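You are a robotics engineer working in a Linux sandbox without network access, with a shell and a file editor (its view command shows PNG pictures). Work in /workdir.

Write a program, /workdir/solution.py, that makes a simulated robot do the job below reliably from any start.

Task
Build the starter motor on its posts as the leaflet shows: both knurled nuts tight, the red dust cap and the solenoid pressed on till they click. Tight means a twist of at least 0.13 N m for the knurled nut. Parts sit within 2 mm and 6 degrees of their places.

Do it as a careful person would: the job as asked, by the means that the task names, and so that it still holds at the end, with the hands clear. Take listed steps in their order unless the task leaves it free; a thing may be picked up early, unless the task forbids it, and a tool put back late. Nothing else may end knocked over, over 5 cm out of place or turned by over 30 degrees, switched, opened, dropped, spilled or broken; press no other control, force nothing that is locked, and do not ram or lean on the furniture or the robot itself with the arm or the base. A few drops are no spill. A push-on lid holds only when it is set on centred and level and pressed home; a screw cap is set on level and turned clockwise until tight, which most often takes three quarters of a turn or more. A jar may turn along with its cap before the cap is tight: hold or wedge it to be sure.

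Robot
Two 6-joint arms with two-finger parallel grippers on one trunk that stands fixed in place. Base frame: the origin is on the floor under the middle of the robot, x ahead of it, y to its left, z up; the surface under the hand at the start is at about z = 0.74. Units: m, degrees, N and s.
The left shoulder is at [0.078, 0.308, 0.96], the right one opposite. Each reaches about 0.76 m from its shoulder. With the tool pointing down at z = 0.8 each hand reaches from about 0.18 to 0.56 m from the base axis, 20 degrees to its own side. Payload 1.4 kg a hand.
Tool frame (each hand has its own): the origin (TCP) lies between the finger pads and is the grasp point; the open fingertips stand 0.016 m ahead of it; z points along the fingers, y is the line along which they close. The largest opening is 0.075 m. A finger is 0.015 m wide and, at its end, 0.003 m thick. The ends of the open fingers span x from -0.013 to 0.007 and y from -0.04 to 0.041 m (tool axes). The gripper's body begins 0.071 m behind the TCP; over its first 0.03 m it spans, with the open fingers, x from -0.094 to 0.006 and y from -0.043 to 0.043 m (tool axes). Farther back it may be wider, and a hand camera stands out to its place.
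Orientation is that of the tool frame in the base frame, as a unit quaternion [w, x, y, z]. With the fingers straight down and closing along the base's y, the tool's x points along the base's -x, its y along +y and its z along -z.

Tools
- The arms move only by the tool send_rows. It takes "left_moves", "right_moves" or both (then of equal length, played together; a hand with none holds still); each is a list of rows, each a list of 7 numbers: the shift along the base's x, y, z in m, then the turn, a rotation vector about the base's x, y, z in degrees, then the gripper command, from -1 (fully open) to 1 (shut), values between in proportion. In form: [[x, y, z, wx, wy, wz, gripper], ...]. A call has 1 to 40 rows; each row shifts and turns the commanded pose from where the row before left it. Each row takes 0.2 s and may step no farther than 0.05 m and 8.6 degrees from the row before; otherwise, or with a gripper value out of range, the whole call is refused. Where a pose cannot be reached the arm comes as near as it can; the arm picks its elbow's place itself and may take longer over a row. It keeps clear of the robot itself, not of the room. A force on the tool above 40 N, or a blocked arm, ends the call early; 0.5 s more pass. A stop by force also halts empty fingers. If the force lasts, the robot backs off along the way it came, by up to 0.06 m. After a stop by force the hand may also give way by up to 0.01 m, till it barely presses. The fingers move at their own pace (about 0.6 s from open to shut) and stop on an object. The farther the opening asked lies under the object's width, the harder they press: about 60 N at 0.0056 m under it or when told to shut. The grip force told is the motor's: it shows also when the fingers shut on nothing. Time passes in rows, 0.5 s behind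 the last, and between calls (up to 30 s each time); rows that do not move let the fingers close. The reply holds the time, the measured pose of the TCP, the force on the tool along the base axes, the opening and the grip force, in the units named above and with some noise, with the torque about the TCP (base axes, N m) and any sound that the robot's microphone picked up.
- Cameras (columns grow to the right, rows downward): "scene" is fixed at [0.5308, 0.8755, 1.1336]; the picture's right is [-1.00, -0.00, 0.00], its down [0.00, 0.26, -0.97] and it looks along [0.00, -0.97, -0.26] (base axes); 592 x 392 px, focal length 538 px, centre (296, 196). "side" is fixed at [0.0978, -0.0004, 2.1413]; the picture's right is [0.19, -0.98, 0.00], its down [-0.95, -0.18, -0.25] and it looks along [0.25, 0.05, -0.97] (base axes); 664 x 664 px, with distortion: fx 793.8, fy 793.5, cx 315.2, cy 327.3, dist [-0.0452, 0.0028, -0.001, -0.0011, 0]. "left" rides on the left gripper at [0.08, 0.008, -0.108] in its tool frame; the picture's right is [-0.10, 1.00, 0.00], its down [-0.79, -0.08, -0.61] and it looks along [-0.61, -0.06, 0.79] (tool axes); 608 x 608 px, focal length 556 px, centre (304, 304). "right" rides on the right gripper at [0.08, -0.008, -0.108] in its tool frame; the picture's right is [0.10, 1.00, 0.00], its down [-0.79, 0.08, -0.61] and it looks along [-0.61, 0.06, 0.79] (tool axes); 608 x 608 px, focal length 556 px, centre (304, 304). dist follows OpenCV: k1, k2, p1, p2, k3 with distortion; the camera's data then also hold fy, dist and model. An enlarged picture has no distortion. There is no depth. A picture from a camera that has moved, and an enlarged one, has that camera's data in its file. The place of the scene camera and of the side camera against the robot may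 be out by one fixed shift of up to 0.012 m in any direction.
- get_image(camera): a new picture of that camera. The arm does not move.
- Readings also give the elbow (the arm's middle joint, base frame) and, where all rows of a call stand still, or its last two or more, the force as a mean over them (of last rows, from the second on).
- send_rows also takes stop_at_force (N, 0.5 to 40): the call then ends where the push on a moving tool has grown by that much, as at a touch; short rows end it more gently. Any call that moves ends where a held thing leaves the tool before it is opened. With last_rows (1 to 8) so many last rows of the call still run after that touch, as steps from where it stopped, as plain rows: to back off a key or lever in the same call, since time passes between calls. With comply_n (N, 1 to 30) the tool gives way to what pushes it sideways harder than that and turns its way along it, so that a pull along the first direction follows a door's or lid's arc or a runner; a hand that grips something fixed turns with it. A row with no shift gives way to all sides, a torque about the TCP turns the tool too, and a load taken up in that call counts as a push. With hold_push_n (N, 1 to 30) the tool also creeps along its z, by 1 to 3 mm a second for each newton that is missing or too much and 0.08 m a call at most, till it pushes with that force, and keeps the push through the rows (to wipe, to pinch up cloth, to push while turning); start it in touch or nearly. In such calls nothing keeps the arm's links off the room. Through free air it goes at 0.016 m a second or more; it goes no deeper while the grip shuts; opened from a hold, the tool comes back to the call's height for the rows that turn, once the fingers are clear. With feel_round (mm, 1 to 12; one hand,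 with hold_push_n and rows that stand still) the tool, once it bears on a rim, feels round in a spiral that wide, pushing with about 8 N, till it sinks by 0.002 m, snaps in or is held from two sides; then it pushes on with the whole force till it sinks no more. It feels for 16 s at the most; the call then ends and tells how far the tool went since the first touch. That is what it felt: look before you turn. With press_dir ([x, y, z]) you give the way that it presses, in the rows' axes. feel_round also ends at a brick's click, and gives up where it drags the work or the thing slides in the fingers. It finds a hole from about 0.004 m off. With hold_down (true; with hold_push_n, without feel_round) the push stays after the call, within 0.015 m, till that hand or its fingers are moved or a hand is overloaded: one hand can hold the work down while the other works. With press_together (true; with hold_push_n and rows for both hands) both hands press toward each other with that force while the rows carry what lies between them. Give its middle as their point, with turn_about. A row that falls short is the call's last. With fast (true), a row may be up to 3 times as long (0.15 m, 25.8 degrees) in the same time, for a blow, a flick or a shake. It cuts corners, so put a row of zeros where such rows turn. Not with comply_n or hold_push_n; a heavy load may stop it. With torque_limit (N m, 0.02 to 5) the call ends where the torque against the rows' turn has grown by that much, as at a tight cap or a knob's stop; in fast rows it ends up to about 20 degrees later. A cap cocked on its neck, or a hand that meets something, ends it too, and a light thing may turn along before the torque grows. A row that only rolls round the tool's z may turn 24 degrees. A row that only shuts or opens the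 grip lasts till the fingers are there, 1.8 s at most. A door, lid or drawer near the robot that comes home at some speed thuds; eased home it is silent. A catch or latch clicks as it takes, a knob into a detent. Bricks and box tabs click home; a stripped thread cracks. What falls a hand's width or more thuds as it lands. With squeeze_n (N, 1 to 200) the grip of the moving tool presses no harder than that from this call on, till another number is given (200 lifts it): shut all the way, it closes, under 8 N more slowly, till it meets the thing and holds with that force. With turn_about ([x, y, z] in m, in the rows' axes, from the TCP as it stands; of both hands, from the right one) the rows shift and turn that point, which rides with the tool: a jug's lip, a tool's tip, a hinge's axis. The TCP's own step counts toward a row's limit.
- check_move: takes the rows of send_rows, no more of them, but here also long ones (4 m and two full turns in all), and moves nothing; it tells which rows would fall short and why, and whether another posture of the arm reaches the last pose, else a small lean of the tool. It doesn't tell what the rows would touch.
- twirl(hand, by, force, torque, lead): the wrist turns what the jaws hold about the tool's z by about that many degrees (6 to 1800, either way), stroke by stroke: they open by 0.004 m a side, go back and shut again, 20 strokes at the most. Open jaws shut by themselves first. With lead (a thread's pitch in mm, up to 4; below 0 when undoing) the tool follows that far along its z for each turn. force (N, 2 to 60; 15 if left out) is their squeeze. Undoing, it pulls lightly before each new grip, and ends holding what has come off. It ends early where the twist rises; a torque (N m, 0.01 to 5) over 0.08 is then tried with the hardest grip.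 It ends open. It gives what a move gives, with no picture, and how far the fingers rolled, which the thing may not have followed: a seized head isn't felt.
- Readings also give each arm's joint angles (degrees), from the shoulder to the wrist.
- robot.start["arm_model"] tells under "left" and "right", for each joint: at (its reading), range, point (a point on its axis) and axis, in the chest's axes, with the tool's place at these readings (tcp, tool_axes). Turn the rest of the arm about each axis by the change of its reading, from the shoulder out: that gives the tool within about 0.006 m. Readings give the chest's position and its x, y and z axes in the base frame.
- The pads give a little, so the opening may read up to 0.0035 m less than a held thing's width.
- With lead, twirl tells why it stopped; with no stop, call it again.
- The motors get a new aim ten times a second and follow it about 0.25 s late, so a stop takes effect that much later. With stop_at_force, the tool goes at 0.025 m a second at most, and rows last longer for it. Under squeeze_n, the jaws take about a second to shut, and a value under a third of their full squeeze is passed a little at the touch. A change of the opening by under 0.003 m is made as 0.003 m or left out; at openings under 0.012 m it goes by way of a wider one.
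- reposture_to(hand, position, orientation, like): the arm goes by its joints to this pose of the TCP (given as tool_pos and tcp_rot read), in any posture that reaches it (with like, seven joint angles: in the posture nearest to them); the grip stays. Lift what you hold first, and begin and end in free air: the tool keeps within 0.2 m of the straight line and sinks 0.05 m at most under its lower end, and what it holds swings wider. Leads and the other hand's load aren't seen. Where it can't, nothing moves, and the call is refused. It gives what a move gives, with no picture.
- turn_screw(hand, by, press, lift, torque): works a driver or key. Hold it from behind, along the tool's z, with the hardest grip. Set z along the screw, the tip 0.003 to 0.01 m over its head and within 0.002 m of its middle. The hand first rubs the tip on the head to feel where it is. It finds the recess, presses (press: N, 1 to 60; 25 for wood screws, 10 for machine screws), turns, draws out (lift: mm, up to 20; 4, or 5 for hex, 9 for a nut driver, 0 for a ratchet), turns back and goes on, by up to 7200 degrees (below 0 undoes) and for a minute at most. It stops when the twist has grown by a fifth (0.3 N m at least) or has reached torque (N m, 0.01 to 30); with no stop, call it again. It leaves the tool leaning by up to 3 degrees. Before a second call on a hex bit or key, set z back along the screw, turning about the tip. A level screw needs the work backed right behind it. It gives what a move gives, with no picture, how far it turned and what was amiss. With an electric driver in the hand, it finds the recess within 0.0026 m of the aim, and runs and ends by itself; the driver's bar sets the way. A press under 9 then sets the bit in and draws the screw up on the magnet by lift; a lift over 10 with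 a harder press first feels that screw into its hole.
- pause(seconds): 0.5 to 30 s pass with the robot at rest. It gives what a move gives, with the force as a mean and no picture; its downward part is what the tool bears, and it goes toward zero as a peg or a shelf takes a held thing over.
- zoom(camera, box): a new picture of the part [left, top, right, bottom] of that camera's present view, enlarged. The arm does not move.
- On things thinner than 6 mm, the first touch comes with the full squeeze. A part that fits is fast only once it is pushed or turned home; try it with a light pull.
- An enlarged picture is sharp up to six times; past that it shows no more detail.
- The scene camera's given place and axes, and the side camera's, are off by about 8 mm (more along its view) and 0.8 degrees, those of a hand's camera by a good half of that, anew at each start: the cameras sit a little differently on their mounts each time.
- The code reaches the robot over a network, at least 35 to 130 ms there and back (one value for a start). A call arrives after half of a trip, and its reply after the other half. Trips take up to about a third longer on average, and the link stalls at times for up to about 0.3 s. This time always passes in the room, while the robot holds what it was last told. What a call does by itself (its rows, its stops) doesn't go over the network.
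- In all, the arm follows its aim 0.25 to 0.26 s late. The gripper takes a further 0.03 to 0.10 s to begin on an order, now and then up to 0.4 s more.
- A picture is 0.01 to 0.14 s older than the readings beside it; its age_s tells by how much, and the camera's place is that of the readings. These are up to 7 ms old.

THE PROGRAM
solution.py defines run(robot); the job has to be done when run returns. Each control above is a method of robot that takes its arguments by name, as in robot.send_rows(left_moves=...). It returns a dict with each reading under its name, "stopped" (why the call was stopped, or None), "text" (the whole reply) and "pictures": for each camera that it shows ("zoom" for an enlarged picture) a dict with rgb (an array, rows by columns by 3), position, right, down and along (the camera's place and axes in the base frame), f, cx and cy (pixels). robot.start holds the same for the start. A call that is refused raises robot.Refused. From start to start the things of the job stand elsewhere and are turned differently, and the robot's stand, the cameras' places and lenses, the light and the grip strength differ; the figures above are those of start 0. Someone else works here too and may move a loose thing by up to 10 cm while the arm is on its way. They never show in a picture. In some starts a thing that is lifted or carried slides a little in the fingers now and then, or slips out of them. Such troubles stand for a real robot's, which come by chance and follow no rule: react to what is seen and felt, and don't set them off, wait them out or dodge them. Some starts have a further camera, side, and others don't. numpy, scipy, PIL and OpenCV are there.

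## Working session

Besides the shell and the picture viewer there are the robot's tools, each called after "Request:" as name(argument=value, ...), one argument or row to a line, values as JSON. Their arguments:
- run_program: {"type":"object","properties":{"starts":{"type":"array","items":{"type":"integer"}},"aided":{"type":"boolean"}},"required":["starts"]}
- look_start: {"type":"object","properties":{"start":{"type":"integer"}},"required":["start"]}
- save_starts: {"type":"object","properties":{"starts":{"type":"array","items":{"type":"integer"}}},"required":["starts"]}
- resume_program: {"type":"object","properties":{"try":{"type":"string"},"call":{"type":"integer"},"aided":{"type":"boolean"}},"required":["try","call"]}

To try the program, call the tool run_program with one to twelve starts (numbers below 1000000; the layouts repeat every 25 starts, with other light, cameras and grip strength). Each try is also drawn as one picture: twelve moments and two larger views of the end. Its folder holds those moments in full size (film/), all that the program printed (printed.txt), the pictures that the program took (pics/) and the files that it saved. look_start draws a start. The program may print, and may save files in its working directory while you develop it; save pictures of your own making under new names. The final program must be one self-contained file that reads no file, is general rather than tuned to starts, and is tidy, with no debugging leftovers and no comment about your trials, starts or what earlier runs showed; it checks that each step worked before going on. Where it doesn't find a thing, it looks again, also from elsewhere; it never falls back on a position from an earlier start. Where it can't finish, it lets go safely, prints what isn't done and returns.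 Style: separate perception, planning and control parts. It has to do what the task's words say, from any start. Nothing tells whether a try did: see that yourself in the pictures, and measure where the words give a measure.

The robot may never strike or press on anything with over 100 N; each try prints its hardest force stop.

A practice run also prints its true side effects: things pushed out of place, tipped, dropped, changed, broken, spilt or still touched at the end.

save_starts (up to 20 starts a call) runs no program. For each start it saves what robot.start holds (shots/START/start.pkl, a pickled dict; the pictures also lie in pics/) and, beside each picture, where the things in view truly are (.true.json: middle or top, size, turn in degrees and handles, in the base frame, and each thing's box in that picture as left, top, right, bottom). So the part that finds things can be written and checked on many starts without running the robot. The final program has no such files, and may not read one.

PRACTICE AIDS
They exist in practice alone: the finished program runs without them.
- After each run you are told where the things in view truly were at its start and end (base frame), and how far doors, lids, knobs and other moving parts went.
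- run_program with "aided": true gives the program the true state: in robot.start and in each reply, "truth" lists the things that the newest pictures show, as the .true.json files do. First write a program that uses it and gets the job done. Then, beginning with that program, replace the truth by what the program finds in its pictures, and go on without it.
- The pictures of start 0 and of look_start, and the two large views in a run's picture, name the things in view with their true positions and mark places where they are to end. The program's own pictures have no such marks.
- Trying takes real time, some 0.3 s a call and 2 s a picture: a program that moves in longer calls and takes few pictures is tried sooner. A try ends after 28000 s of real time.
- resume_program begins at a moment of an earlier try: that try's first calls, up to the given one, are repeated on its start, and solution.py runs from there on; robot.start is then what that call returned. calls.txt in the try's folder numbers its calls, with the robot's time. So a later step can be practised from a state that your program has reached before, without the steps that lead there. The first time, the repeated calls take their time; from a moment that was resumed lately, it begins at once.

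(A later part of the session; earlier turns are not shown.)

```bash
cd /workdir && cat src/d_parts.py && cat src/g_world.py
```

```text
from c_solids import *
from collections import namedtuple

TABLE_HEIGHT, BOARD_THICKNESS = 0.74, 12 * MM
BOARD_HALF, BOARD_MIDDLE = np.array([0.15, 0.275]), np.array([24.7, -14.85, -0.8]) * MM
STUD, SEAT, PIN_CIRCLE = 38.0, -58.0, 13.5
FULL_OPENING = 75 * MM
FINGER_SECTIONS = np.array([(16, 5.4, -5.45, 2.7), (5.5, 5.6, -14.9, 4.35), (-14.5, 7.4, -28.9, 6.55),
                            (-36, 7.4, -51.4, 15.6), (-51.5, 7.4, -77.4, 22), (-71, 7.4, -96, 25)])


def finger_shape(side):
    """A finger in the tool frame, its pad at y = 0. Each section gives z, front x, back x and thickness."""
    outlines = [[(front, 0, z), (front, side * thick, z), (back, side * thick, z), (back, 0, z)]
                for z, front, back, thick in FINGER_SECTIONS]
    return Shape([Block(a, b, "black") for a, b in zip(outlines, outlines[1:])])


FINGERS = {side: finger_shape(side) for side in (-1, 1)}
GRIPPER_BODY = Shape([box(-95, 7, -46, 46, -91, -67, "black"), box(-93, -73, -16, 16, -112, -91, "black"),
                      Tube(29, -195, -91, "black", at=(-44, 0))])
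CAMERA_BODY = Shape([box(-20, 76, -12, 12, -131, -119, "black"),
                     Block(*([(x, y, z) for x, z in ((89, -105), (104, -120), (85, -139), (70, -124))]
                             for y in (-22, 22)), "black")])


def gripper_bodies(tool, width):
    return [(FINGERS[side], tool @ pose(p=EY * side * width / 2)) for side in (-1, 1)] + [(GRIPPER_BODY, tool)]


def housing_shape():
    """The housing on its posts. Its frame is the bench frame: z up from the board along the motor's axis."""
    slot, seat_slot, seat = (-90, 27), (90, 45), (0, SEAT)
    solids = [Tube(32, 53, 63, "steel", 26.25, (0.4, 0.5, 0, 1.2), notch=slot),
              Tube(32, 43, 53, "steel", 19.75, (0.5, 0.4), notch=slot),
              Tube(26.25, 43, 54, "steel", 18.55, (0, 0, 0, 1.2), notch=slot),
              Tube(22.4, 7.6, 43, "steel", 18.55, (1,)), Tube(18.55, 7.6, 11, "steel", 5.5),
              Tube(23, 54, 63, "steel", 11.35, (0.4, 0.4, 0, 1.2), at=seat, notch=seat_slot),
              Tube(23, 43, 54, "steel", 5.6, (0.5, 0.4), at=seat, notch=seat_slot),
              Tube(9.9, -0.8, 43, "black", at=(0, -64))]
    for k in (-1, 1):
        post = (k * 53, 0)
        solids += [Tube(2.9, 54, 170, "steel", bevels=(0, 1), at=(k * STUD, 0)), Tube(9.9, -0.8, 43, "black", at=post),
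                   Tube(10.95, 43, 54, "steel", 5.4, (0.4, 0.4), at=post),
                   Tube(5, 43, 56, "steel", bevels=(0, 1), at=post),
                   box(k * 30, k * 46, -9.05, 9.05, 43, 54, "steel"), box(k * 6.6, k * 15.5, -41, -28, 43, 62.7, "steel")]
    return Shape(solids, slot=SLOT)


SLOT = box(-6.55, 6.55, -56, -16, 45, 63.5, "steel")
HOUSING = housing_shape()
BOARD_TOP = Shape([box(-150, 150, -275, 275, -1.2, -1, "board").placed(pose(p=BOARD_MIDDLE))])

# A place to grip: its width and extent along the part's axis (mm), where its middle lies in the tool's x and y
# (mm), and the turns about the part's axis at which it exists (None: all round).
Hold = namedtuple("Hold", "width z0 z1 at turns", defaults=((0, 0), None))


class Kind:
    """A kind of part. period is the turn after which it looks the same (0: any); flips: the same upside down."""

    def __init__(self, name, solids, holds, grams, period=0, flips=False, squeeze=40, stands=True, lying_tilt=90):
        self.name, self.shape, self.holds = name, Shape(solids), holds
        self.grams, self.period, self.flips, self.squeeze = grams, period, flips, squeeze
        self.stands, self.lying_tilt = stands, lying_tilt
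        self.height = self.shape.skin[:, 2].max()


def fork_solids():
    solids = [box(-12, 31.5, -4, 4, 0, 4.3, "white"), box(-0.25, 7.3, -6.1, 6.1, 4.3, 16, "white"),
              prism([(-11.8, 8.2), (-11.8, -8.2), (-15.7, -3.65), (-15.7, 3.65)], 0, 4.3, "white")]
    for k in (-1, 1):
        solids += [prism([(-31.5, k * 15.1), (-19.5, k * 15.1), (-22.7, k * 11.6), (-31.5, k * 11.6)], 0, 4.3, "white"),
                   prism([(-19.5, k * 15.1), (-11.8, k * 8.2), (-15.7, k * 3.65), (-22.7, k * 11.6)], 0, 4.3, "white")]
    return solids


def walls(width, z0, z1, radius):
    return [Hold(width, z0, z1, (0, k * radius)) for k in (-1, 1)]


QUARTERS, THIRDS = (0, 90, 180, 270), (0, 120, 240)
PINION = Kind("pinion drive", [Tube(12.8, 0, 14.1, "dark", 5.2, rough=1.2), Tube(18, 14.1, 34.4, "brass", 5.2, (0.4, 0.4)),
                               Tube(11, 34.4, 41.9, "dark", 5.2, (0, 0.3, 0, 1.5))],
              [Hold(22, 34.4, 42), Hold(36, 14, 34)], 180)
FORK = Kind("shift fork", fork_solids(),
            [Hold(7.55, 4.3, 16, (0, -3.5), (90,)), Hold(7.55, 4.3, 16, (0, 3.5), (270,)),
             Hold(12.2, 4.3, 16, (3.5, 0), (0,)), Hold(12.2, 4.3, 16, (-3.5, 0), (180,))], 5, period=360,
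            lying_tilt=0)
RING = Kind("ring gear", [Tube(26, 0, 3.9, "blue", 5.2, (0.6, 0, 0, 1.6)), Tube(26, 3.9, 20, "blue", 22.2, (0, 0, 0, 1)),
                          Tube(22.2, 3.9, 16, "blue", 21.4, outline=False)], [Hold(52, 1, 20), *walls(3.8, 5, 20, 24.1)], 55)
CARRIER = Kind("planet carrier", [Tube(5, 0, 55, "steel", bevels=(2,)), Tube(18.95, 55, 58.9, "steel", bevels=(0.6, 0.6))]
               + [Tube(2.45, 58.9, 67.1, "steel", bevels=(0, 0.6), at=heading(a)[:2] * PIN_CIRCLE) for a in THIRDS],
               [Hold(37.9, 55.3, 58.7), Hold(10, 2, 55)], 50, period=120, stands=False, lying_tilt=76)
PLANET = Kind("planet gear", [Tube(8.5, 0, 8, "dark", 2.68, rough=0.4)], [Hold(16, 0, 8)], 10, flips=True, squeeze=25)
TOOTH_PITCH = 24
TOOTHED_PLANET = Shape([Tube(7.03, 0, 8.1, "dark", 2.69)] + [Tooth((6.88, 1.05), (8.49, 0.4), 8.1, a, "dark") for a in range(0, 360, TOOTH_PITCH)])
COVER = Kind("gear cover plate", [Tube(22, 0, 3, "brass", 5.5, (1,)), Tube(26, 3, 5, "brass", 5.5, (0.3, 0.3)),
                                  Tube(10, 5, 13, "brass", 5.5, (0, 0.3, 0, 1.5))], [Hold(20, 5, 13)], 80,
             lying_tilt=0)
ARMATURE = Kind("armature", [Tube(5.2, 0, 8.8, "dark", rough=0.5), Tube(5.1, 8.8, 24.3, "steel"),
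                             Tube(18.7, 24.3, 32.2, "copper", rough=0.5), Tube(21.3, 32.2, 64.3, "dark", rough=0.4),
                             Tube(18.7, 64.3, 71, "copper", rough=0.5), Tube(12.4, 71, 87, "copper", rough=0.3),
                             Tube(4, 87, 102, "steel", bevels=(0, 1.2))],
                [Hold(24.6, 71, 87), Hold(42.4, 32, 64), Hold(8, 87, 101)], 480, squeeze=60, stands=False)
LABEL = Label(30.1, 31.3, 51.6, 180, 50)
FRAME = Kind("field frame", [Tube(30, 0, 80, "black", 26.36, (0.4, 0.4, 1.2, 1.2)),
                             Tube(26.36, 14, 66, "black", 22.2, (0, 0, 1.2, 1.2)), LABEL],
             [Hold(60, 0, 80), *walls(3.64, 66, 80, 28.2)], 460, period=360, squeeze=60)
BRUSH_PLATE = Kind("brush plate", [Tube(26, 0, 4, "brown", 13.25, (1,)), Tube(30, 4, 6, "brown", 13.25, (0.4, 0.4))]
                   + [box(14.75, 23.75, -5, 5, 6, 14, "gold", yaw=a) for a in QUARTERS]
                   + [box(12.9, 14.75, -3.75, 3.75, 7.5, 13, "black", yaw=a) for a in QUARTERS],
                   [Hold(47.5, 6, 14, turns=QUARTERS), Hold(60, 4, 6)], 30, period=90, lying_tilt=0)
BRACKET = Kind("end bracket", [Tube(29.9, 0, 10, "steel", 26.5, (0.4, 0.3)), Tube(29.9, 10, 14, "steel", 4.26, (0.3, 0.4)),
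                               Tube(9.9, 14, 24, "steel", 4.26, (0, 0.4))]
               + [Tube(7.95, 8, 14, "steel", 3.3, (0.3, 0.3), at=(k * STUD, 0), notch=(90 + 90 * k, 40)) for k in (-1, 1)]
               + [box(k * 28, k * 33, -6.5, 6.5, 8, 14, "steel") for k in (-1, 1)],
               [Hold(20, 14, 24), Hold(60, 0, 14)], 90, period=180, lying_tilt=0)
CAP = Kind("dust cap", [Tube(13, 0, 9.5, "red", 10, (0.3, 0.2)), Tube(13, 9.5, 12, "red", 0, (0.2, 1))],
           [Hold(26, 0, 11)], 5, squeeze=20)
NUT = Kind("knurled nut", [Tube(6.8, 0, 1.2, "gold", 3.3, (0, 0, 1.1)), Tube(8.85, 1.2, 12, "gold", 3.2, rough=0.25)],
           [Hold(18, 1, 12)], 15, squeeze=25)
PLUNGER = Kind("solenoid plunger", [Tube(11, 0, 34, "steel", bevels=(1, 1.3)), Tube(3.9, 34, 45, "steel", bevels=(0, 1.2))],
               [Hold(22, 0, 33), Hold(8, 34, 44)], 60)
SPRING = Kind("return spring", [Tube(6.05, 0, 20.6, "dark", 5.05, rough=0.3)], [Hold(12.6, 0, 20.6)], 5, flips=True, squeeze=15)
SOLENOID = Kind("solenoid", [Tube(21, 0, 48, "brass", 11.35, (0.3, 0.3, 2)), Tube(20, 48, 62, "black", 0, (0, 2))]
                + [prism([heading(a)[:2] * 6.4 + (k * 10, 0) for a in range(0, 360, 60)], 62, 65.8, "copper") for k in (-1, 1)]
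                + [Tube(3.4, 65.8, 72.6, "copper", at=(k * 10, 0)) for k in (-1, 1)], [Hold(42, 0, 48)], 300, period=180, squeeze=60)
HOLDERS = Shape([Tube(13.7, -0.8, top, "white", 5.5, (0, 0.5, 0, 0.8), at=at) for at, top in (((133.2, -80.3), 40.7), ((124.5, 120.1), 20.7))])
LEAFLET = Shape([Block(*([(x + dx, y, z) for x, y, z in ((0, -210, 2), (0, 210, 2), (149, 210, 259), (149, -210, 259))]
                         for dx in (4, 0)), "white")])
KINDS = (PINION, FORK, RING, CARRIER, PLANET, COVER, ARMATURE, FRAME, BRUSH_PLATE, BRACKET, CAP, NUT, PLUNGER, SPRING,
         SOLENOID)

# A tight spot on a part's way down: the height of its foot there, the height on the part that meets the spot, the
# play (all mm), and whether the spot belongs to the step's base rather than to the housing.
Gate = namedtuple("Gate", "height lead play on_base", defaults=(False,))
# A step of the leaflet. seat: x, y, z (mm) and turn of the part in the bench frame. slide: how far above its seat
# the part is guided well enough to be let go. base: an earlier part, with play of its own, that this one goes onto.
# tilts: how the tool may lean against the part's axis. lean: how far the part is held leaning toward the motor's axis.
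ANY_TILT = -180, 180
Step = namedtuple("Step", "kind seat gates slide base tilts lean", defaults=(None, ANY_TILT, 0))
STEPS = [Step(PINION, (0, 0, 11, 0), [Gate(40, 14, 1.7)], 22),
         Step(FORK, (0, -27.8, 46, -90), [Gate(58.7, 4, 0.9), Gate(52.5, 0, 1.3)], 8),
         Step(RING, (0, 0, 54, 0), [Gate(63, 0, 2.0)], 4),
         Step(CARRIER, (0, 0, 3, 0), [Gate(58, 0, 2.2)], 36),
         *[Step(PLANET, (*heading(a)[:2] * PIN_CIRCLE, 62, 0), [Gate(74, 0, 1.5, True), Gate(70, 0, 0.9, True)], 10, CARRIER,
                (-45, -10), 7) for a in THIRDS],
         Step(COVER, (0, 0, 71, 0), [Gate(74, 0, 1.8)], 0),
         Step(ARMATURE, (0, 0, 62, 0), [Gate(84, 0, 1.6)], 0),
         Step(FRAME, (0, 0, 63, 0), [Gate(170, 0, 4), Gate(112, 14, 2.2, True), Gate(76, 0, 1.5)], 4, ARMATURE),
         Step(BRUSH_PLATE, (0, 0, 139, 45), [Gate(170, 0, 4), Gate(149, 0, 1.0, True)], 0, ARMATURE),
         Step(BRACKET, (0, 0, 145, 0), [Gate(162, 8, 1.3)], 4),
         Step(CAP, (0, 0, 160, 0), [Gate(169, 0, 1.0)], 0),
         *[Step(NUT, (k * STUD, 0, 159, 0), [Gate(170, 0, 1.2)], 0) for k in (1, -1)],
         Step(PLUNGER, (0, SEAT, 54, 0), [Gate(63, 0, 1.7)], 3),
         Step(SPRING, (0, SEAT, 88.7, 0), [Gate(99.7, 0, 1.9, True)], 4, PLUNGER),
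         Step(SOLENOID, (0, SEAT, 63, 0), [Gate(110, 0, 4, True), Gate(88, 0, 2.5, True)], 0, PLUNGER)]


def seat_pose(step):
    return pose(turn(EZ, step.seat[3]), np.array(step.seat[:3]) * MM)
from b_kinematics import *
from d_parts import *

ROOMY = 14 * MM
TABLE_ENDS = -0.635, 0.65
LOOSELY_SEATED = (PINION, FORK, CARRIER, PLANET, ARMATURE, PLUNGER, SPRING)
MOUNT = Shape([box(20, 140, -420, 420, 790, 870, "black")]
              + [Tube(65, 870, 1010, "black", at=(60, k * 300)) for k in (-1, 1)])


class Thing:
    """A part, where it was last seen."""

    def __init__(self, kind, T, score=1.0):
        self.kind, self.T, self.score = kind, T, score

    @property
    def body(self):
        return self.kind.shape, self.T

    @property
    def middle(self):
        return apply(self.T, self.kind.shape.middle)


class World:
    """What is known of the work place, in the base frame."""

    def __init__(self, bench):
        self.bench = bench
        self.loose, self.built, self.leaflet, self.unseen, self.failed_tools, self.doubted = [], [], None, [], [], []
        self._shape = [], HOUSING

    @property
    def fixtures(self):
        return [(HOLDERS, self.bench), (MOUNT, np.eye(4))] + [(LEAFLET, self.leaflet)] * (self.leaflet is not None) + self.unseen

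    @property
    def board(self):
        return apply(self.bench, BOARD_MIDDLE)[:2]

    @property
    def board_top(self):
        return self.bench[2, 3] + BOARD_MIDDLE[2]

    def on_board(self, points, beyond=0.0):
        return (np.abs((points[..., :2] - self.board) @ self.bench[:2, :2]) < BOARD_HALF + beyond).all(-1)

    def ground(self, points, beyond=0.0):
        return self.board_top - BOARD_THICKNESS * ~self.on_board(points, beyond)

    def on_motor(self, point):
        x, y, z = apply(inv(self.bench), point) / MM
        return abs(x) < 65 and -85 < y < 35 and z > 25

    def doubt(self, thing):
        """Forgets a loose part. It takes a clear sight to find it in the same place again."""
        self.loose.remove(thing)
        self.doubted.append(thing)

    def is_doubted(self, thing):
        return any(some.kind is thing.kind and np.linalg.norm(some.middle - thing.middle) < 20 * MM for some in self.doubted)

    def slide_board(self, bench):
        """Moves the board, with all that stands on it, so that the bench comes to a new pose."""
        change = bench @ inv(self.bench)
        for thing in self.loose:
            if self.on_board(thing.middle):
                thing.T = change @ thing.T
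        self.bench = bench

    def motor(self, without=None):
        return [(HOUSING, self.bench)] + [(thing.kind.shape, self.bench @ thing.T) for thing in self.built if thing is not without]

    def built_part(self, kind):
        return next(thing for thing in self.built if thing.kind is kind)

    def count_built(self, kind):
        return sum(thing.kind is kind for thing in self.built)

    def move_built(self, thing, T):
        """Gives a part of the motor a new pose in the bench frame. The carrier takes its planets along."""
        for rider in self.built:
            if thing.kind is CARRIER and rider.kind is PLANET:
                rider.T = T @ inv(thing.T) @ rider.T
        thing.T = T

    def drift(self, step, height):
        """How far the base of a step has taken the step's axis sideways, at a height (mm)."""
        if step.base is None:
            return np.zeros(3)
        ideal = seat_pose(next(s for s in STEPS if s.kind is step.base))
        point = np.r_[step.seat[:2], height] * MM
        return self.bench[:3, :3] @ (apply(self.built_part(step.base).T @ inv(ideal), point) - point) * [1, 1, 0]

    def seat(self, step):
        return shifted(self.bench @ seat_pose(step), self.drift(step, step.seat[2]) * step.gates[-1].on_base)

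    def leaning(self, step, seat):
        """A seat's pose, tipped as its step's part is when the hand brings it."""
        axis = cross(seat[:3, 3] - self.bench[:3, 3], EZ)
        return turned_about(seat, turn(axis, step.lean), seat[:3, 3]) if step.lean else seat

    def motor_shape(self, without=None):
        """The housing and what is built on it, less the parts that sit loosely, as one shape in the bench frame."""
        firm = [thing for thing in self.built if thing.kind not in LOOSELY_SEATED and thing is not without]
        key = [thing.T.tobytes() for thing in firm]
        if self._shape[0] != key:
            solids = [solid.placed(upright(thing.T, thing.kind.shape.middle)) for thing in firm for solid in thing.kind.shape.solids]
            self._shape = key, Shape(HOUSING.solids + solids, slot=SLOT)
        return self._shape[1]

    def bodies(self, without=None):
        return self.motor(without) + [thing.body for thing in self.loose if thing is not without] + self.fixtures

    def obstacles(self, without=None):
        return Obstacles(self.bodies(without), self.board_top)


def box_distance(*sides):
    outside = np.sqrt(sum(np.maximum(side, 0) ** 2 for side in sides))
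    return outside + np.minimum(functools.reduce(np.maximum, sides), 0)


def gripper_distance(points, shut, opened):
    """Distance of points (tool frame) from the gripper, with all that its fingers sweep between two openings."""
    x, y, z = points[..., 0] / MM, np.abs(points[..., 1]) / MM, points[..., 2] / MM
    front, back, thick = (np.interp(z, FINGER_SECTIONS[::-1, 0], FINGER_SECTIONS[::-1, k]) for k in (1, 2, 3))
    finger = box_distance(np.maximum(x - front, 0.75 * (back - x)),
                          np.maximum(shut / MM / 2 - y, y - opened / MM / 2 - thick), np.abs(z + 27.5) - 43.5)
    body = box_distance(np.abs(x + 44) - 51, y - 46, np.abs(z + 82.5) - 17.5)
    motor = box_distance(np.hypot(x + 44, y) - 31, np.abs(z + 150) - 55)
    camera = np.minimum(box_distance(np.hypot(x - 87, z + 122) - 17, y - 22),
                        box_distance(np.abs(x - 30) - 50, y - 12, np.abs(z + 125) - 7))
    sway = 0.028 * np.clip(5 - z, 0, 150)
    return (np.minimum(np.minimum(finger, body), np.minimum(motor, camera)) - sway) * MM


def finger_rims():
    """Points along the edges of the end of a finger, its pad at y = 0."""
    z = np.array([16, 13.5, 11, 8, 5.5, 1, -4, -9, -14.5, -25, -36, -51.5, -71])
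    front, back, thick = (np.interp(z, FINGER_SECTIONS[::-1, 0], FINGER_SECTIONS[::-1, k]) for k in (1, 2, 3))
    return np.vstack([np.c_[x, y, z] for x in (front, back) for y in (0 * z, thick)] + [[0, 0, 16], [0, 2.7, 16]]) * MM


FINGER_RIMS = finger_rims()
BODY_CORNERS = np.array([(x, k * y, z) for k in (-1, 0, 1) for x, y, z in (
    (7, 46, -65), (-95, 46, -65), (-95, 46, -100), (89, 22, -105), (104, 22, -120), (85, 22, -139), (-44, 31, -200),
    (-75, 0, -200), (-13, 0, -200))]) * MM


def gripper_points(widths):
    """Corners and edges of the gripper at several openings, (n, m, 3)."""
    finger = FINGER_RIMS + np.multiply.outer(widths / 2, EY)[:, None]
    return np.concatenate([finger, finger * [1, -1, 1], np.broadcast_to(BODY_CORNERS, (len(widths), *BODY_CORNERS.shape))], 1)


def transformed(poses, points):
    return points @ poses[:, :3, :3].transpose(0, 2, 1) + poses[:, None, :3, 3]


def localized(poses, points):
    return (points - poses[:, None, :3, 3]) @ poses[:, :3, :3]


# The robot keeps these balls (x, y, z, radius in the tool frame) away from its trunk and its other arm.
HAND_BALLS = np.array([(x, k * y, z, r) for k in (-1, 1) for x, y, z, r in (
    (-62, 43, -73, 55), (-7, 37, -62, 51), (3, 27, 16, 36), (95, 10, -130, 27), (-45, 0, -150, 48))]) * MM
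WRIST_REACH = 0.118
# These cover the wrist's motors, in the frame of the link that the hand hinges on, and the end of the forearm.
WRIST_BALLS = np.array([(-52, 0, 0, 34), (-69, 0, 0, 37), (-66, 0, -26, 38), (0, -12, -74, 42), (0, 12, -74, 42)]) * MM
FOREARM_BALLS = np.array([(0, 0, -55, 42), (0, 0, -110, 42)]) * MM


def wrist_balls(hand, tools):
    """Centres (n, m, 3) and radii of balls that cover an arm's wrist when its hand is at some poses."""
    q, hinges = solve_joints(hand, tools)[0], transformed(tools, WRIST_IN_TOOL[None])
    link, forearm = (ARM_STANDS[hand][:3, :3] @ Rotation.from_euler("ZY", np.c_[-SIDE[hand] * q[:, 0], pitch], degrees=True).as_matrix()
                     for pitch in (q[:, 1:4].sum(1), q[:, 1:3].sum(1) - FOREARM_BEND))
    offsets = [WRIST_BALLS[:, :3] @ link.transpose(0, 2, 1),
               FOREARM_BALLS[:, :3] @ forearm.transpose(0, 2, 1) - WRIST_LINK * link[:, None, :, 2]]
    return hinges + np.concatenate(offsets, 1), np.r_[WRIST_BALLS[:, 3], FOREARM_BALLS[:, 3]]


def wall_gap(world, tools):
    """How far a hand and its wrist stay within the ends of the table, where a wall or shelves may stand."""
    balls = np.vstack([HAND_BALLS, [*WRIST_IN_TOOL, WRIST_REACH]])
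    along = transformed(inv(world.bench) @ tools, balls[:, :3])[..., 1]
    return (np.minimum(along - TABLE_ENDS[0], TABLE_ENDS[1] - along) - balls[:, 3]).min(1)


def ground_clearance(world, tools, opened):
    """How far a hand stays from the table, the board and the walls."""
    opened, room = np.broadcast_to(opened, len(tools)), np.zeros(len(tools))
    for rows in np.array_split(np.arange(len(tools)), len(tools) // 500 + 1):
        points = transformed(tools[rows], gripper_points(opened[rows]))
        room[rows] = np.minimum((points[..., 2] - world.ground(points, 4 * MM)).min(1), wall_gap(world, tools[rows]))
    return room


class Obstacles:
    """Bodies, each a (shape, pose), that a hand has to keep clear of, and the height of the floor under them."""

    def __init__(self, bodies, floor=0.0):
        self.bodies, self.floor = bodies, floor
        self.middles = np.array([apply(T, shape.middle) for shape, T in bodies])
        self.sizes = np.array([shape.radius for shape, _ in bodies])
        self.points = np.vstack([apply(T, shape.patches()[0]) for shape, T in bodies])
        self.radii = np.concatenate([shape.patches()[1] for shape, _ in bodies])
        self.owners = np.repeat(np.arange(len(bodies)), [len(shape.patches()[1]) for shape, _ in bodies])

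    def clearance(self, tools, shut, opened, load=None, enough=ROOMY):
        """For each tool pose the least distance from the bodies, up to enough. load: shape and pose of what is held."""
        shut, opened = (np.broadcast_to(w, len(tools)) for w in (shut, opened))
        if len(tools) > 150:
            return np.concatenate([self.clearance(tools[k:k + 150], shut[k:k + 150], opened[k:k + 150], load, enough)
                                   for k in range(0, len(tools), 150)])

        def distance(points, rows=slice(None)):
            local = localized(tools[rows], points)
            d = gripper_distance(local, shut[rows, None], opened[rows, None])
            return d if load is None else np.minimum(d, load[0].hull_distance(apply(inv(load[1]), local)))

        near = np.flatnonzero((distance(self.middles) < self.sizes + enough).any(0)[self.owners])
        rough = distance(self.points[near, 0])
        least = rough.min(1, initial=enough)
        rows, columns = np.nonzero((rough - self.radii[near] < least[:, None]) & (least[:, None] > -MM))
        fine = distance(self.points[near[columns]], rows).min(1)
        np.minimum.at(least, rows, fine)
        close = (fine < 4 * MM) & (least[rows] > -MM)
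        rows, owners = rows[close], self.owners[near[columns[close]]]
        for owner in set(owners.tolist()):
            (shape, T), some = self.bodies[owner], np.unique(rows[owners == owner])
            rims = transformed(inv(T) @ tools[some], gripper_points(opened[some]))
            least[some] = np.minimum(least[some], shape.distance(rims.reshape(-1, 3)).reshape(len(some), -1).min(1))
        return least

    def tree(self):
        return KDTree(self.points.reshape(-1, 3), balanced_tree=False)

    def wrist_clearance(self, hand, tools):
        centres, radii = wrist_balls(hand, tools)
        distances = self.tree.query(centres, distance_upper_bound=0.08)[0]
        return (np.minimum(distances, centres[..., 2] - self.floor) - radii).min(1)


def trunk_gap(hand, tools):
    x, y, z = transformed(inv(ARM_STANDS[hand]) @ tools, HAND_BALLS[:, :3]).T
    return (box_distance(x - 0.139, np.abs(y) - 0.42, z - 0.87).T - HAND_BALLS[:, 3]).min(1)


def arm_balls(hand, q):
    """Centres and radii of balls that cover an arm."""
    tool, joints, axes = arm_chain(hand, q)
    links = np.vstack([np.linspace(joints[1], joints[2], 4), np.linspace(joints[2], joints[3], 5)[1:], joints[4]])
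    links = np.vstack([links, joints[4] + SIDE[hand] * axes[4] * 0.045])
    return np.vstack([links, apply(tool, HAND_BALLS[:, :3])]), np.r_[np.full(len(links), 0.062), HAND_BALLS[:, 3]]


def ball_gap(a, b):
    return (np.linalg.norm(a[0][:, None] - b[0], axis=2) - a[1][:, None] - b[1]).min()
```

```bash
cd /workdir && cat src/k_sight.py && cat src/m_mover.py && cat dev/devjob.py && cat solution.py
```

```text
from j_arms import *


def other(hand):
    return HANDS[1 - HANDS.index(hand)]


def is_seated(kind, T, seat):
    x, y, z, *_ = motion_between(seat, T, seat[:3, 3]) / MM
    if kind in (FRAME, BRUSH_PLATE) and abs(wrap(yaw_of(T[:3, 0]) - yaw_of(seat[:3, 0]), kind.period)) > 5.5:
        return False
    return math.hypot(x, y) < 2.3 and z < 1.7 and angle_between(T[:3, 2], EZ) < 4.5


def fit_part(kind, start, views, prior, occluders, slack, pivot=None, expected=None, most=600):
    """Fits a part that is seen from near by. However they are turned, a planet is fitted tooth for tooth, and the
    field frame by its label."""
    pivot, expected = kind.shape.middle if pivot is None else pivot, start if expected is None else expected

    def refit(shape, T, motion):
        return fit_pose(shape, T @ motion, views, prior, occluders, 1.0, apply(inv(motion), pivot), expected @ motion, most)

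    fit = fit_pose(kind.shape, start, views, prior, occluders, slack, pivot, expected, most)
    if kind is PLANET:
        motions = spins(np.arange(3) * TOOTH_PITCH / 3)
        return max((refit(TOOTHED_PLANET, T, motion) for T in (fit.T, start) for motion in motions), key=lambda fit: fit.score)
    if kind is FRAME and fit.score > 0.4:
        by, flip, _ = label_turn(fit, views, occluders)
        if by or flip:
            turned = refit(kind.shape, fit.T, pose(turn(EZ, by)) @ (end_for_end(kind) if flip else np.eye(4)))
            return turned if (turned.scores > fit.scores - 0.07).all() else fit
    return fit


class Sight:
    """Takes pictures with the hands' cameras and measures in them."""

    def __init__(self, robot, rig, calibration, world):
        self.robot, self.rig, self.calibration, self.world = robot, rig, calibration, world
        self.lenses, self.balances = {hand: view_of(robot.start["pictures"][hand]) for hand in HANDS}, {}

    def would_show(self, hand, tool, width, thing):
        """The share of a loose part that a hand's camera would see from a pose."""
        lens = self.lenses[hand]
        view = View(lens.rgb, lens.f, lens.centre, tool @ self.calibration.mount(hand))
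        points = apply(thing.T, thing.kind.shape.skin[::len(thing.kind.shape.skin) // 60 + 1])
        occluders = self.world.bodies(without=thing) + gripper_bodies(tool, width)
        return (view.shows(view.project(points), 25) & ~hidden(view.eye, points, occluders)).mean()

    def picture(self, hand, around=None, radius=0.0):
        """A view from a hand's camera, enlarged to a radius round a point where that gains much."""
        camera = self.calibration.camera(self.rig.arms[hand].posture)
        lens, picture = self.lenses[hand], None
        if around is not None:
            whole = View(lens.rgb, lens.f, lens.centre, camera)
            half = max(radius / whole.pixel_size(around), lens.size.min() / 8)
            if half < 0.36 * lens.size.min():
                middle = np.clip(whole.project(around), half, lens.size - half)
                picture = self.robot.zoom(camera=hand, box=np.r_[middle - half, middle + half].tolist())["pictures"]["zoom"]
        if picture is None:
            picture = self.robot.get_image(camera=hand)["pictures"][hand]
        view = view_of(picture, self.calibration.camera(self.rig.arms[hand].posture))
        view.posture, view.balance = self.rig.arms[hand].posture, self.balances.get(hand)
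        view.doubt_point = view.eye + view.camera[:3, 2] * 0.15 if around is None else around
        view.doubt = self.calibration.doubt(view.posture, view.doubt_point)
        view.hands = self.hands(hand)
        return view

    def hands(self, hand):
        """The hands as far as they can hide things from the camera of one of them."""
        return [body for side in (hand, other(hand)) for body in self.rig.bodies(side)[:3]] + [(CAMERA_BODY, self.rig.tool(other(hand)))]

    def loads(self):
        return [body for hand in HANDS for body in self.rig.bodies(hand)[3:]]

    def learn_fingers(self, hand, view):
        camera = self.calibration.mount(hand)
        fit = fit_fingers(View(view.rgb, view.f, view.centre, camera), self.rig.arms[hand].width,
                          1 + 2.5 * self.calibration.mount_spread(hand))
        return fit.score > 0.7 and self.calibration.learn_mount(hand, camera, fit)

    def search_housing(self, view):
        """Finds the housing in a view though it may be far from where it is expected."""
        bench, starts = self.calibration.bench(), []
        middle = apply(bench, HOUSING.middle)
        reach = min(6 + 3 * math.sqrt(self.calibration.doubt(view.posture, middle).diagonal()[:3].max()) / MM, 80)
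        for roll, scale in itertools.product((-5, -2.5, 0, 2.5, 5), (0.9, 0.95, 1, 1.05, 1.1)) if reach > 15 else [(0, 1)]:
            T = shifted(turned_about(bench, turn(middle - view.eye, roll), middle), (middle - view.eye) * (scale - 1))
            merit, shift = slide_search(HOUSING, T, view, reach, grain=1.5, most=200)
            starts.append((merit, swung(T, view, shift, apply(T, HOUSING.middle))))
        starts.sort(key=lambda start: -start[0])
        fit = max((fit_pose(HOUSING, T, [view], stiffness(30, 6), slack=5) for _, T in starts[:3]), key=lambda fit: fit.score)
        return fit_pose(HOUSING, fit.T, [view], stiffness(30, 6), slack=1, most=1200)

    def learn_housing(self, view):
        """Calibrates with a view of the bare housing. Tells whether it showed the housing well."""
        self.place(view, sure=True)
        if len(seen_edges(HOUSING, self.calibration.bench(), view)[0]) < 250:
            return False
        fit = self.search_housing(view)
        note("housing", hand=view.posture.hand, fit=fit, moved=motion_between(self.calibration.bench(), fit.T, fit.point))
        return fit.score > 0.55 and fit.count > 250 and self.calibration.learn_bench(view, fit)

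    def learn_board(self, view):
        """Calibrates with the edges of the board that a view shows: first those of its colour, then all."""
        self.place(view, sure=True)
        bench = self.calibration.bench()
        occluders = [(HOUSING, bench)]
        points = seen_edges(BOARD_TOP, bench, view, occluders)[0]
        if len(points) < 25:
            return False
        blue = cv2.resize(paint_map(view, "board") // 2 + 60, tuple(view.size.tolist()))
        coloured = View(np.dstack([blue] * 3), view.f, view.centre, view.camera)
        coloured.hands = view.hands
        fit = fit_pose(BOARD_TOP, bench, [coloured], stiffness(10, 1.5), occluders, 9, points.mean(0), finest=2)
        fit = fit_pose(BOARD_TOP, fit.T, [view], stiffness(30, 6), occluders, 1.5, points.mean(0))
        note("board", hand=view.posture.hand, fit=fit, moved=motion_between(bench, fit.T, fit.point))
        return fit.score > 0.6 and self.calibration.learn_bench(view, fit)

    def place(self, view, sure=False):
        """Gives a view, taken with the hand open, the pose that the calibration now makes of its posture."""
        view.camera = self.calibration.camera(view.posture)
        view.doubt_point = view.eye + view.camera[:3, 2] * 0.3
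        view.doubt = np.zeros((6, 6)) if sure else self.calibration.doubt(view.posture, view.doubt_point)
        view.hands = gripper_bodies(self.calibration.tool(view.posture), FULL_OPENING) + view.hands[3:]

    def anchor(self, view, without=None):
        """Corrects a view's pose, and with it its hand's, by where it shows the motor. Tells whether it could."""
        world, shape, arm = self.world, self.world.motor_shape(without), self.rig.arms[view.posture.hand]
        doubt, view.doubt = view.doubt, np.zeros((6, 6))
        pivot = apply(inv(world.bench), view.doubt_point)
        occluders = self.loads() + [thing.body for thing in world.loose] + world.fixtures
        unsure = [thing for thing in world.built if thing.kind in LOOSELY_SEATED] + [without] * bool(without)
        occluders += [(thing.kind.shape, world.bench @ thing.T) for thing in unsure]
        expected = inv(arm.fix) @ world.bench
        _, shift = slide_search(shape, expected, view, 5, occluders, grain=0.5, most=400)
        start = swung(expected, view, shift, view.doubt_point)
        fit = fit_pose(shape, start, [view], np.linalg.inv(4 * doubt), occluders, 1.5, pivot, world.bench, most=1200)
        view.anchored = fit.score > 0.52 and fit.count > 80
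        view.doubt = fit.covariance(view.doubt_point) if view.anchored else doubt
        if view.anchored:
            arm.fix = world.bench @ inv(fit.T)
        view.camera, view.hands = arm.fix @ view.camera, self.hands(view.posture.hand)
        view.anchor_score = fit.score
        return view.anchored

    def follow_motor(self, view):
        """Looks for the motor farther afield, in case the board has slid. Tells whether it was found."""
        world, shape, starts = self.world, self.world.motor_shape(), []
        for yaw in range(-12, 13, 3):
            T = world.bench @ pose(turn(EZ, yaw))
            merit, shift = slide_search(shape, T, view, 45, self.loads(), grain=1.0, most=300)
            starts.append((merit, slid(T, view, shift, view.doubt_point, level=True)))
        starts.sort(key=lambda start: -start[0])
        fit = max((fit_pose(shape, T, [view], stiffness((10, 10, 0.1), (0.05, 0.05, 4)), self.loads(), 4) for _, T in starts[:3]),
                  key=lambda fit: fit.score)
        note("motor", [view], [(shape, fit.seen_at)], fit=fit, moved=motion_between(world.bench, fit.T, world.bench[:3, 3]))
        found = fit.score > max(0.5, view.anchor_score + 0.15) and fit.count > 150
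        if found:
            world.slide_board(pose(turn(EZ, yaw_of(fit.T[:3, 0])), [*fit.T[:2, 3], world.bench[2, 3]]))
        return found

    def motor_views(self, hands, point, without=None):
        """Views of a point of the motor, placed by the motor itself, less a part whose place is in doubt."""
        views = [self.picture(hand, point, 0.07) for hand in hands]
        if not any([self.anchor(view, without) for view in views]) and any(self.follow_motor(view) for view in views[::-1]):
            for view in views:
                self.anchor(view, without)
        return views

    def seat_views(self, hands, step):
        """Views of the motor with a step's part on it, as is hoped."""
        part = Thing(step.kind, seat_pose(step))
        return self.motor_views(hands, apply(self.world.seat(step), EZ * step.kind.height), without=part)

    def measure_load(self, hand, views, steady):
        """Measures how a part lies in the hand. Unless it has been steady since the last look, it may have slid far."""
        load, tool = self.rig.arms[hand].load, self.rig.tool(hand)
        kind, expected, pads = load.kind, tool @ load.T, apply(tool, EZ * 10 * MM)
        occluders = self.world.motor()
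        prior = stiffness((2, 0.7, 2), (1.5, 4, 2.5), tool[:3, :3])

        def fit(start):
            return fit_part(kind, start, views, prior, occluders, 2.0, apply(inv(start), pads), most=900)

        def merit(found):
            return found.score - 0.004 * angle_between(found.T[:3, 2], expected[:3, 2]) - 4 * gap(found.T, expected)[0]

        best = fit(expected)
        if not steady and kind in (CARRIER, BRUSH_PLATE):
            turned = max(map(fit, best.T @ spins(wrap(np.arange(12, kind.period, 12), kind.period))), key=lambda found: found.score)
            best, expected = (turned, turned.T) if turned.score > best.score + 0.03 else (best, expected)
        if not steady or best.score < load.score - 0.1:
            shifts = np.array([(x, 0, z) for x in range(-12, 13, 2) for z in range(-10, 19, 2)]) @ tool[:3, :3].T * MM
            poses = poses_near(expected, pads, shifts, [turn(tool[:3, 1], a) for a in range(-24, 25, 4)])
            for start in likeliest_poses(kind.shape, poses, views, occluders, 1.2):
                if gap(start, best.T)[0] > 2 * MM or angle_between(start[:3, 2], best.T[:3, 2]) > 3:
                    best = max(best, fit(start), key=lambda found: merit(found) + 0.03 * (found is best))
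        return best

    def measure_seated(self, kind, seat, views):
        """Measures a part that should be on its seat but may have stuck above it, have tipped or have turned."""
        occluders = self.loads() + self.world.motor()
        middle = apply(seat, kind.shape.middle)

        def fit(start):
            return fit_part(kind, start, views, stiffness((1, 1, 2), (2.5, 2.5, 8)), occluders, 1.5)

        def merit(found):
            return found.score * min(found.count / 60, 1) - 8 * gap(found.T, seat)[0] - 0.003 * angle_between(found.T[:3, 2], EZ)

        starts = [shifted(seat, EZ * up * MM) for up in (0, 3, 6, 10)]
        starts += [seat @ pose(turn(EZ, a)) for a in range(-45, 61, 15) if a and kind in (CARRIER, BRUSH_PLATE)]
        best = max(map(fit, starts), key=merit)
        if best.score < 0.62 or gap(best.T, seat)[0] > 1.5 * MM:
            shifts = np.array(list(itertools.product(range(-6, 7, 2), range(-6, 7, 2), range(0, 15, 2)))) * MM
            turns = [np.eye(3)] + [turn(heading(a), tilt) for tilt in (7, 14) for a in range(0, 360, 45)]
            poses = poses_near(shifted(seat, EZ * 4 * MM), middle + EZ * 4 * MM, shifts - EZ * 4 * MM, turns)
            best = max(best, *map(fit, likeliest_poses(kind.shape, poses, views, occluders, 1.2)), key=merit)
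        return best

    def measure_nut(self, nut, views):
        """Measures how high a nut is on its stud. It may have gone down since it was last seen."""
        T, occluders = self.world.bench @ nut.T, self.world.motor(without=nut)
        return max((fit_pose(NUT.shape, shifted(T, -EZ * down * MM), views, stiffness((0.3, 0.3, 2), 1), occluders, 1.0)
                    for down in (0, 1.5, 3, 4.5, 6)), key=lambda fit: fit.score)

    def measure_built(self, thing, views, turns):
        """Measures anew a part of the motor that has play, and may have made one of some turns."""
        occluders = self.loads() + self.world.motor(without=thing)
        prior = stiffness(0.3, (0.3, 0.3, 4) if thing.kind is CARRIER else (1.5, 1.5, 4))
        fit = max((fit_pose(thing.kind.shape, start, views, prior, occluders, 1.2, EZ * 10 * MM, most=900)
                   for start in self.world.bench @ thing.T @ spins(turns)), key=lambda fit: fit.score)
        if fit.score > 0.45 and fit.count > 40:
            self.world.move_built(thing, inv(self.world.bench) @ fit.T)

    def measure_thing(self, thing, view, reach):
        """Measures a loose part that may be off by reach (mm), as it lies on the ground."""
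        shape = thing.kind.shape
        occluders = self.loads() + self.world.bodies(without=thing)
        _, shift = slide_search(shape, thing.T, view, reach, occluders, grain=0.5, most=300)
        start = swung(thing.T, view, shift, thing.middle)
        prior = stiffness((4, 4, 0.7), (3, 3, 6))
        return fit_part(thing.kind, start, [view], prior, occluders, 2.5, expected=thing.T, most=900)
from l_survey import *


class Mover:
    """Takes the arms through free air."""

    def __init__(self, rig, calibration, world):
        self.rig, self.calibration, self.world = rig, calibration, world

    def traveller(self, hand, opening=None, sweep=()):
        """sweep lists poses that the other hand is going to take."""
        arm, rival = self.rig.arms[hand], other(hand)
        balls = [arm_balls(rival, q) for q in [self.rig.joints(rival), *(solve_joints(rival, sweep)[0] if len(sweep) else ())]]
        return Traveller(self.world, hand, arm.width if opening is None else opening, arm.load and arm.load.body,
                         tuple(map(np.concatenate, zip(*balls))))

    def set_opening(self, hand, opening):
        """Opens or shuts an empty hand, after lifting it to where there is room for that."""
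        rig = self.rig
        if abs(rig.arms[hand].width - opening) > 2 * MM:
            traveller, here = self.traveller(hand), rig.joints(hand)
            widths = sorted((rig.arms[hand].width, opening))
            for joints in [here] + [traveller.lifted(here, up) for up in (0.03, 0.06, 0.1, 0.15)]:
                if traveller.obstacles.clearance(arm_chain(hand, joints)[0][None], *widths)[0] > 7 * MM:
                    break
            if joints is not here:
                self.go(hand, joints)
            rig.set_opening(hand, opening)

    def rise(self, hand):
        """Lifts a hand well above the table, and parks it."""
        traveller, here = self.traveller(hand), self.rig.joints(hand)
        up = self.world.board_top + 0.16 - self.rig.tool(hand)[2, 3]
        if up > 0.02:
            above = traveller.lifted(here, up)
            if traveller.room(arm_chain(hand, above)[0][None])[0] > 12 * MM:
                self.go(hand, above)
        self.park(hand)

    def park(self, hand):
        """Takes a hand out to its side, as far as the table reaches."""
        tool = pose(leaning_tool(10 * SIDE[hand], 10), (0.3, 0.42 * SIDE[hand], 1.04))
        tool = shifted(tool, EY * SIDE[hand] * min(wall_gap(self.world, tool[None])[0] - 0.035, 0))
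        if gap(self.rig.tool(hand), tool)[0] > 0.03:
            self.go(hand, solve_joints(hand, tool)[0][0], make_room=False)

    def park_both(self):
        """Takes both hands up and out to their sides, whichever of them can go first."""
        with contextlib.suppress(NoWay):
            self.rise(HANDS[0])
        for hand in HANDS[::-1]:
            self.rise(hand)

    def go(self, hand, joints, opening=None, make_room=True):
        """Takes an arm to some joint angles, parking the other if that is in the way."""
        if opening is not None:
            self.set_opening(hand, opening)
        traveller = self.traveller(hand)
        crowded = make_room and traveller.arm_gap(joints) < ARM_MARGIN + 30 * MM
        path = None if crowded else traveller.path(self.rig.joints(hand), joints)
        if path is None and make_room:
            self.park(other(hand))
            path = self.traveller(hand).path(self.rig.joints(hand), joints)
        if path is None:
            raise NoWay("there is no clear way")
        self.rig.travel({hand: path[0]}, path[1] * (0.6 if self.rig.arms[hand].load else 1))

    def go_to(self, hand, tool, opening=None):
        joints, margin = solve_joints(hand, tool)
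        if margin[0] < -3:
            raise Stuck("a pose is out of reach")
        self.go(hand, np.clip(joints[0], JOINT_LOW + 3, JOINT_HIGH - 3), opening)

    def make_room(self, hand, sweep):
        """Parks the other arm if it is near any of some poses that a hand is going to take."""
        traveller = self.traveller(hand)
        if min(map(traveller.arm_gap, solve_joints(hand, sweep)[0])) < ARM_MARGIN + 10 * MM:
            self.park(other(hand))

    def look_from(self, hand, points, distances, preference, occluders=(), sweep=()):
        """Takes a hand's camera to where it sees some points. Tells whether there is such a place."""
        choices = looking_tools(self.calibration.mount(hand), distances)
        joints = best_viewpoint(self.traveller(hand, FULL_OPENING, sweep), choices, points, occluders, preference,
                                self.rig.joints(hand))
        if joints is None:
            return False
        self.go(hand, joints, FULL_OPENING, make_room=False)
        return True

    def watch(self, hand, points, tool, sweep):
        """Brings the other hand's camera to where it sees some points from the side while a hand works at them."""
        own = unit(points.mean(0) - apply(tool, self.calibration.mount(hand)[:3, 3]))

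        def preference(lines):
            length = np.linalg.norm(lines, axis=1)
            return 1.5 * (lines @ own / length) ** 2 + 1.5 * np.abs(lines[:, 2] / length + 0.55) + 4 * length

        occluders = gripper_bodies(tool, self.rig.arms[hand].width) + [(CAMERA_BODY, tool)] + self.world.motor()
        try:
            if self.look_from(other(hand), points, (0.22, 0.26, 0.31, 0.37, 0.43, 0.5), preference, occluders, sweep):
                return [hand, other(hand)]
        except Stuck:
            self.back_out(other(hand))
        self.make_room(hand, sweep)
        return [hand]

    def back_out(self, hand):
        """Takes a hand back into free air after something has gone wrong."""
        rig, arm = self.rig, self.rig.arms[hand]
        arm.push, points, arm.exit = 0.0, arm.exit, []
        if not points and self.traveller(hand).room(rig.tool(hand)[None])[0] < 6 * MM:
            points = [rig.tool(hand)[:3, 3] + EZ * 0.04]
        for point in points:
            try:
                rig.go_straight(hand, pose(rig.tool(hand)[:3, :3], point), 0.008, rest=1)
            except Lost:
                raise
            except Stuck:
                continue
"""The job with notes and overlay pictures, for practice runs."""
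import sys,os,time,pickle,traceback
for p in ('src','dev','tools'): sys.path.insert(0,'/workdir/'+p)
from p_job import *
import devnote
from montage import montage
np.set_printoptions(precision=2,suppress=True,linewidth=200)
LOG=open('notes.txt','w')
def devlog(*w): print(*w,file=LOG,flush=True)
def draw(v,items,occ):
    im=(255*(v.rgb[:,:,::-1]/255.)**.75).astype(np.uint8).copy()
    for (sh,T),col in zip(items,((0,255,0),(255,0,255),(0,255,255))):
        P=seen_edges(sh,T,v,occ+[b for b in items if b[0] is not sh],most=1500)[0]
        for u in v.project(apply(T,P)): cv2.circle(im,(int((u[0]-.5)*16),int((u[1]-.5)*16)),10,col,-1,cv2.LINE_AA,4)
    return im
class DevJob(Job):
    count=0
    def __init__(self,robot):
        super().__init__(robot); devnote.HOOK[0]=self.note
    def note(self,tag,views=(),shapes=(),**kw):
        self.count+=1; out=[]
        for k,x in kw.items():
            if k=='fit': out.append('score %s n %s'%(x.scores,x.counts.astype(int)))
            elif k in('moved','miss','sd'): out.append('%s %s'%(k,np.r_[x[:3]/MM,np.degrees(x[3:])]))
            else: out.append('%s %s'%(k,x))
        devlog('%3d %.1f'%(self.count,self.rig.reply['t']),tag,*out)
        if views:
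            os.makedirs('n',exist_ok=True)
            ims=[draw(v,[(sh,Ts[i]) for sh,Ts in shapes],[]) for i,v in enumerate(views)]
            cv2.imwrite('n/%03d_%s.jpg'%(self.count,tag.replace(' ','_')),np.hstack(ims),[1,88])
            dump(self,'n/%03d.pkl'%self.count,views=list(views),shapes=[Ts for _,Ts in shapes])
BYNAME={k.name:k for k in KINDS}; BYNAME['starter armature']=ARMATURE
import copyreg
def kind_named(n): return BYNAME[n]
copyreg.pickle(Kind,lambda k:(kind_named,(k.name,)))
def unpack_view(d,jpg):
    v=View.__new__(View); v.__dict__=d; v.rgb=cv2.imdecode(jpg,1); v.paint_maps={}; v.hands=[]; v.__dict__.setdefault('balance',None); return v
copyreg.pickle(View,lambda v:(unpack_view,({k:x for k,x in v.__dict__.items() if k not in('rgb','store','paint_maps','hands')},cv2.imencode('.jpg',np.ascontiguousarray(v.rgb),[1,96,cv2.IMWRITE_JPEG_SAMPLING_FACTOR,cv2.IMWRITE_JPEG_SAMPLING_FACTOR_444])[1])))
def dump(job,name,**more):
    w=job.world; sh=w._shape; w._shape=(-1,None)
    pickle.dump(dict(world=w,arms=job.rig.arms,cal=job.calibration.__dict__,lenses={h:View(np.zeros((8,8,3),np.uint8),v.f,v.centre,v.camera) for h,v in job.sight.lenses.items()},reply={k:v for k,v in job.rig.reply.items() if k!='pictures'},count=job.count,
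        balances=job.sight.balances,table=job.scout.table,last_seen=job.last_seen,nuts_tight=job.nuts_tight,**more),open(name,'wb')); w._shape=sh
def restore(name,robot=None):
    d=pickle.load(open(name,'rb')); job=DevJob.__new__(DevJob); job.robot=robot; job.count=d['count']
    for v in d['lenses'].values(): v.rgb=np.zeros((608,608,3),np.uint8); v.size=np.array([608,608])
    job.calibration=Calibration.__new__(Calibration); job.calibration.__dict__=d['cal']; job.calibration.adopt(job.calibration.state)
    job.rig=Rig.__new__(Rig); job.rig.__dict__.update(robot=robot,calibration=job.calibration,reply=d['reply'],arms=d['arms'],heard='')
    job.world=d['world']; job.sight=Sight.__new__(Sight); job.sight.__dict__.update(robot=robot,rig=job.rig,calibration=job.calibration,lenses=d['lenses'],world=job.world,balances=d.get('balances',{}))
    job.mover=Mover(job.rig,job.calibration,job.world); devnote.HOOK[0]=job.note; job.scout=Scout(job); job.scout.table=d.get('table'); job.last_seen=d.get('last_seen',{}); job.nuts_tight=d.get('nuts_tight',False)
    for k,x in World(np.eye(4)).__dict__.items(): job.world.__dict__.setdefault(k,x)
    for v in d.get('views',()): v.hands=job.sight.hands(v.posture.hand)
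    job.saved=d; job.seat_sights=itertools.cycle(globals().get("SEAT_SIGHTS",())); return job
class Counting:
    """wraps the robot, counts calls"""
    def __init__(s,robot,n=0): s._r=robot; s.start=robot.start; s.Refused=robot.Refused; s.n=n; s.real=0; s.log=[]; s.job=None
    def __getattr__(s,k):
        f=getattr(s._r,k)
        def g(**kw):
            t=time.time(); r=f(**kw); s.n+=1; s.real+=time.time()-t; s.last=r
            s.log.append(dict(n=s.n,real=time.time()-t,call=k,kw=kw,reply={a:b for a,b in r.items() if a not in('pictures','truth')},postures=s.job and {h:a.posture for h,a in s.job.rig.arms.items()},aims=s.job and {h:(a.aim.copy(),a.way.copy()) for h,a in s.job.rig.arms.items()}))
            return r
        return g
def drive(robot,state=None,last=18,patch=None):
    """state: None (from the start) or a pkl to restore"""
    import resource
    t0=time.time(); robot=Counting(robot)
    if state:
        job=restore(state,robot); robot.n=job.saved['call']; job.rig.take_reply(robot.start)
        for h in HANDS: job.rig.resync(h)
    else: job=DevJob(robot)
    robot.job=job
    def stamp(tag):
        dump(job,f'{tag}.pkl',call=robot.n); devlog('STEP',tag,'call',robot.n,'t %.0f real %.0f in calls %.0f cpu %.0f MB %d'%(job.rig.reply['t'],time.time()-t0,robot.real,time.process_time(),resource.getrusage(0).ru_maxrss//1000))
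    class Enough(Exception): pass
    def build(step):
        i=len(job.world.built); stamp(f's{i}')
        if i>=last: raise Enough
        Job.build(job,step)
    def tighten(): stamp('nuts'); Job.tighten(job)
    def find(kinds,area):
        V=job.scout.views; before=list(job.world.loose); ok=Scout.find(job.scout,kinds,area); loose=job.world.loose; job.world.loose=before
        dump(job,'find%03d.pkl'%job.count,views=V,kinds=kinds,area=area); job.world.loose=loose
        devlog('FOUND',', '.join('%s %.2f %s t%.0f'%(t.kind.name,t.score,(t.middle/MM).round().astype(int),angle_between(t.T[:3,2],EZ)) for t in loose if t not in before)); return ok
    job.build,job.tighten,job.scout.find=build,tighten,find
    try:
        if patch: patch(job)
        try:
            if not state: job.prepare()
            job.assemble(); devlog('DONE')
        except Stuck as trouble: devlog('GAVE UP',trouble,job.left_to_do()[:1]); dump(job,'crash.pkl',call=robot.n)
        job.stand_clear()
    except Enough: pass
    except Exception:
        devlog('CRASH',traceback.format_exc()); dump(job,'crash.pkl',call=robot.n)
    stamp('end'); pickle.dump(robot.log,open('log.pkl','wb'))
import glob,json
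def views_of_run(run,cal):
    """all hand-camera pictures of a run (not resumed) with poses by a calibration"""
    d='/workdir/runs/'+run; L=pickle.load(open(d+'/log.pkl','rb')); files=[f for f in sorted(glob.glob(d+'/pics/*.png')) if '/000_' not in f]; out=[]; last=None
    for e in L:
        if e['call'] in('get_image','zoom'):
            f=files.pop(0); j=json.load(open(f[:-4]+'.json')); h=e['kw']['camera']
            if h not in HANDS: continue
            p=e.get('postures',{}).get(h) or Posture(h,joint_reading(last,h),0)
            v=View(cv2.imread(f)[:,:,::-1].copy(),j['f'],(j['cx'],j['cy']),cal.camera(p)); v.posture=p; v.width=last[h+'_width']; v.file=f; out.append(v)
        elif 'left_width' in e['reply']: last=e['reply']
    return out
import sys
sys.path.insert(0, '/workdir/dev')
from devjob import drive
def run(robot):
    drive(robot)
```

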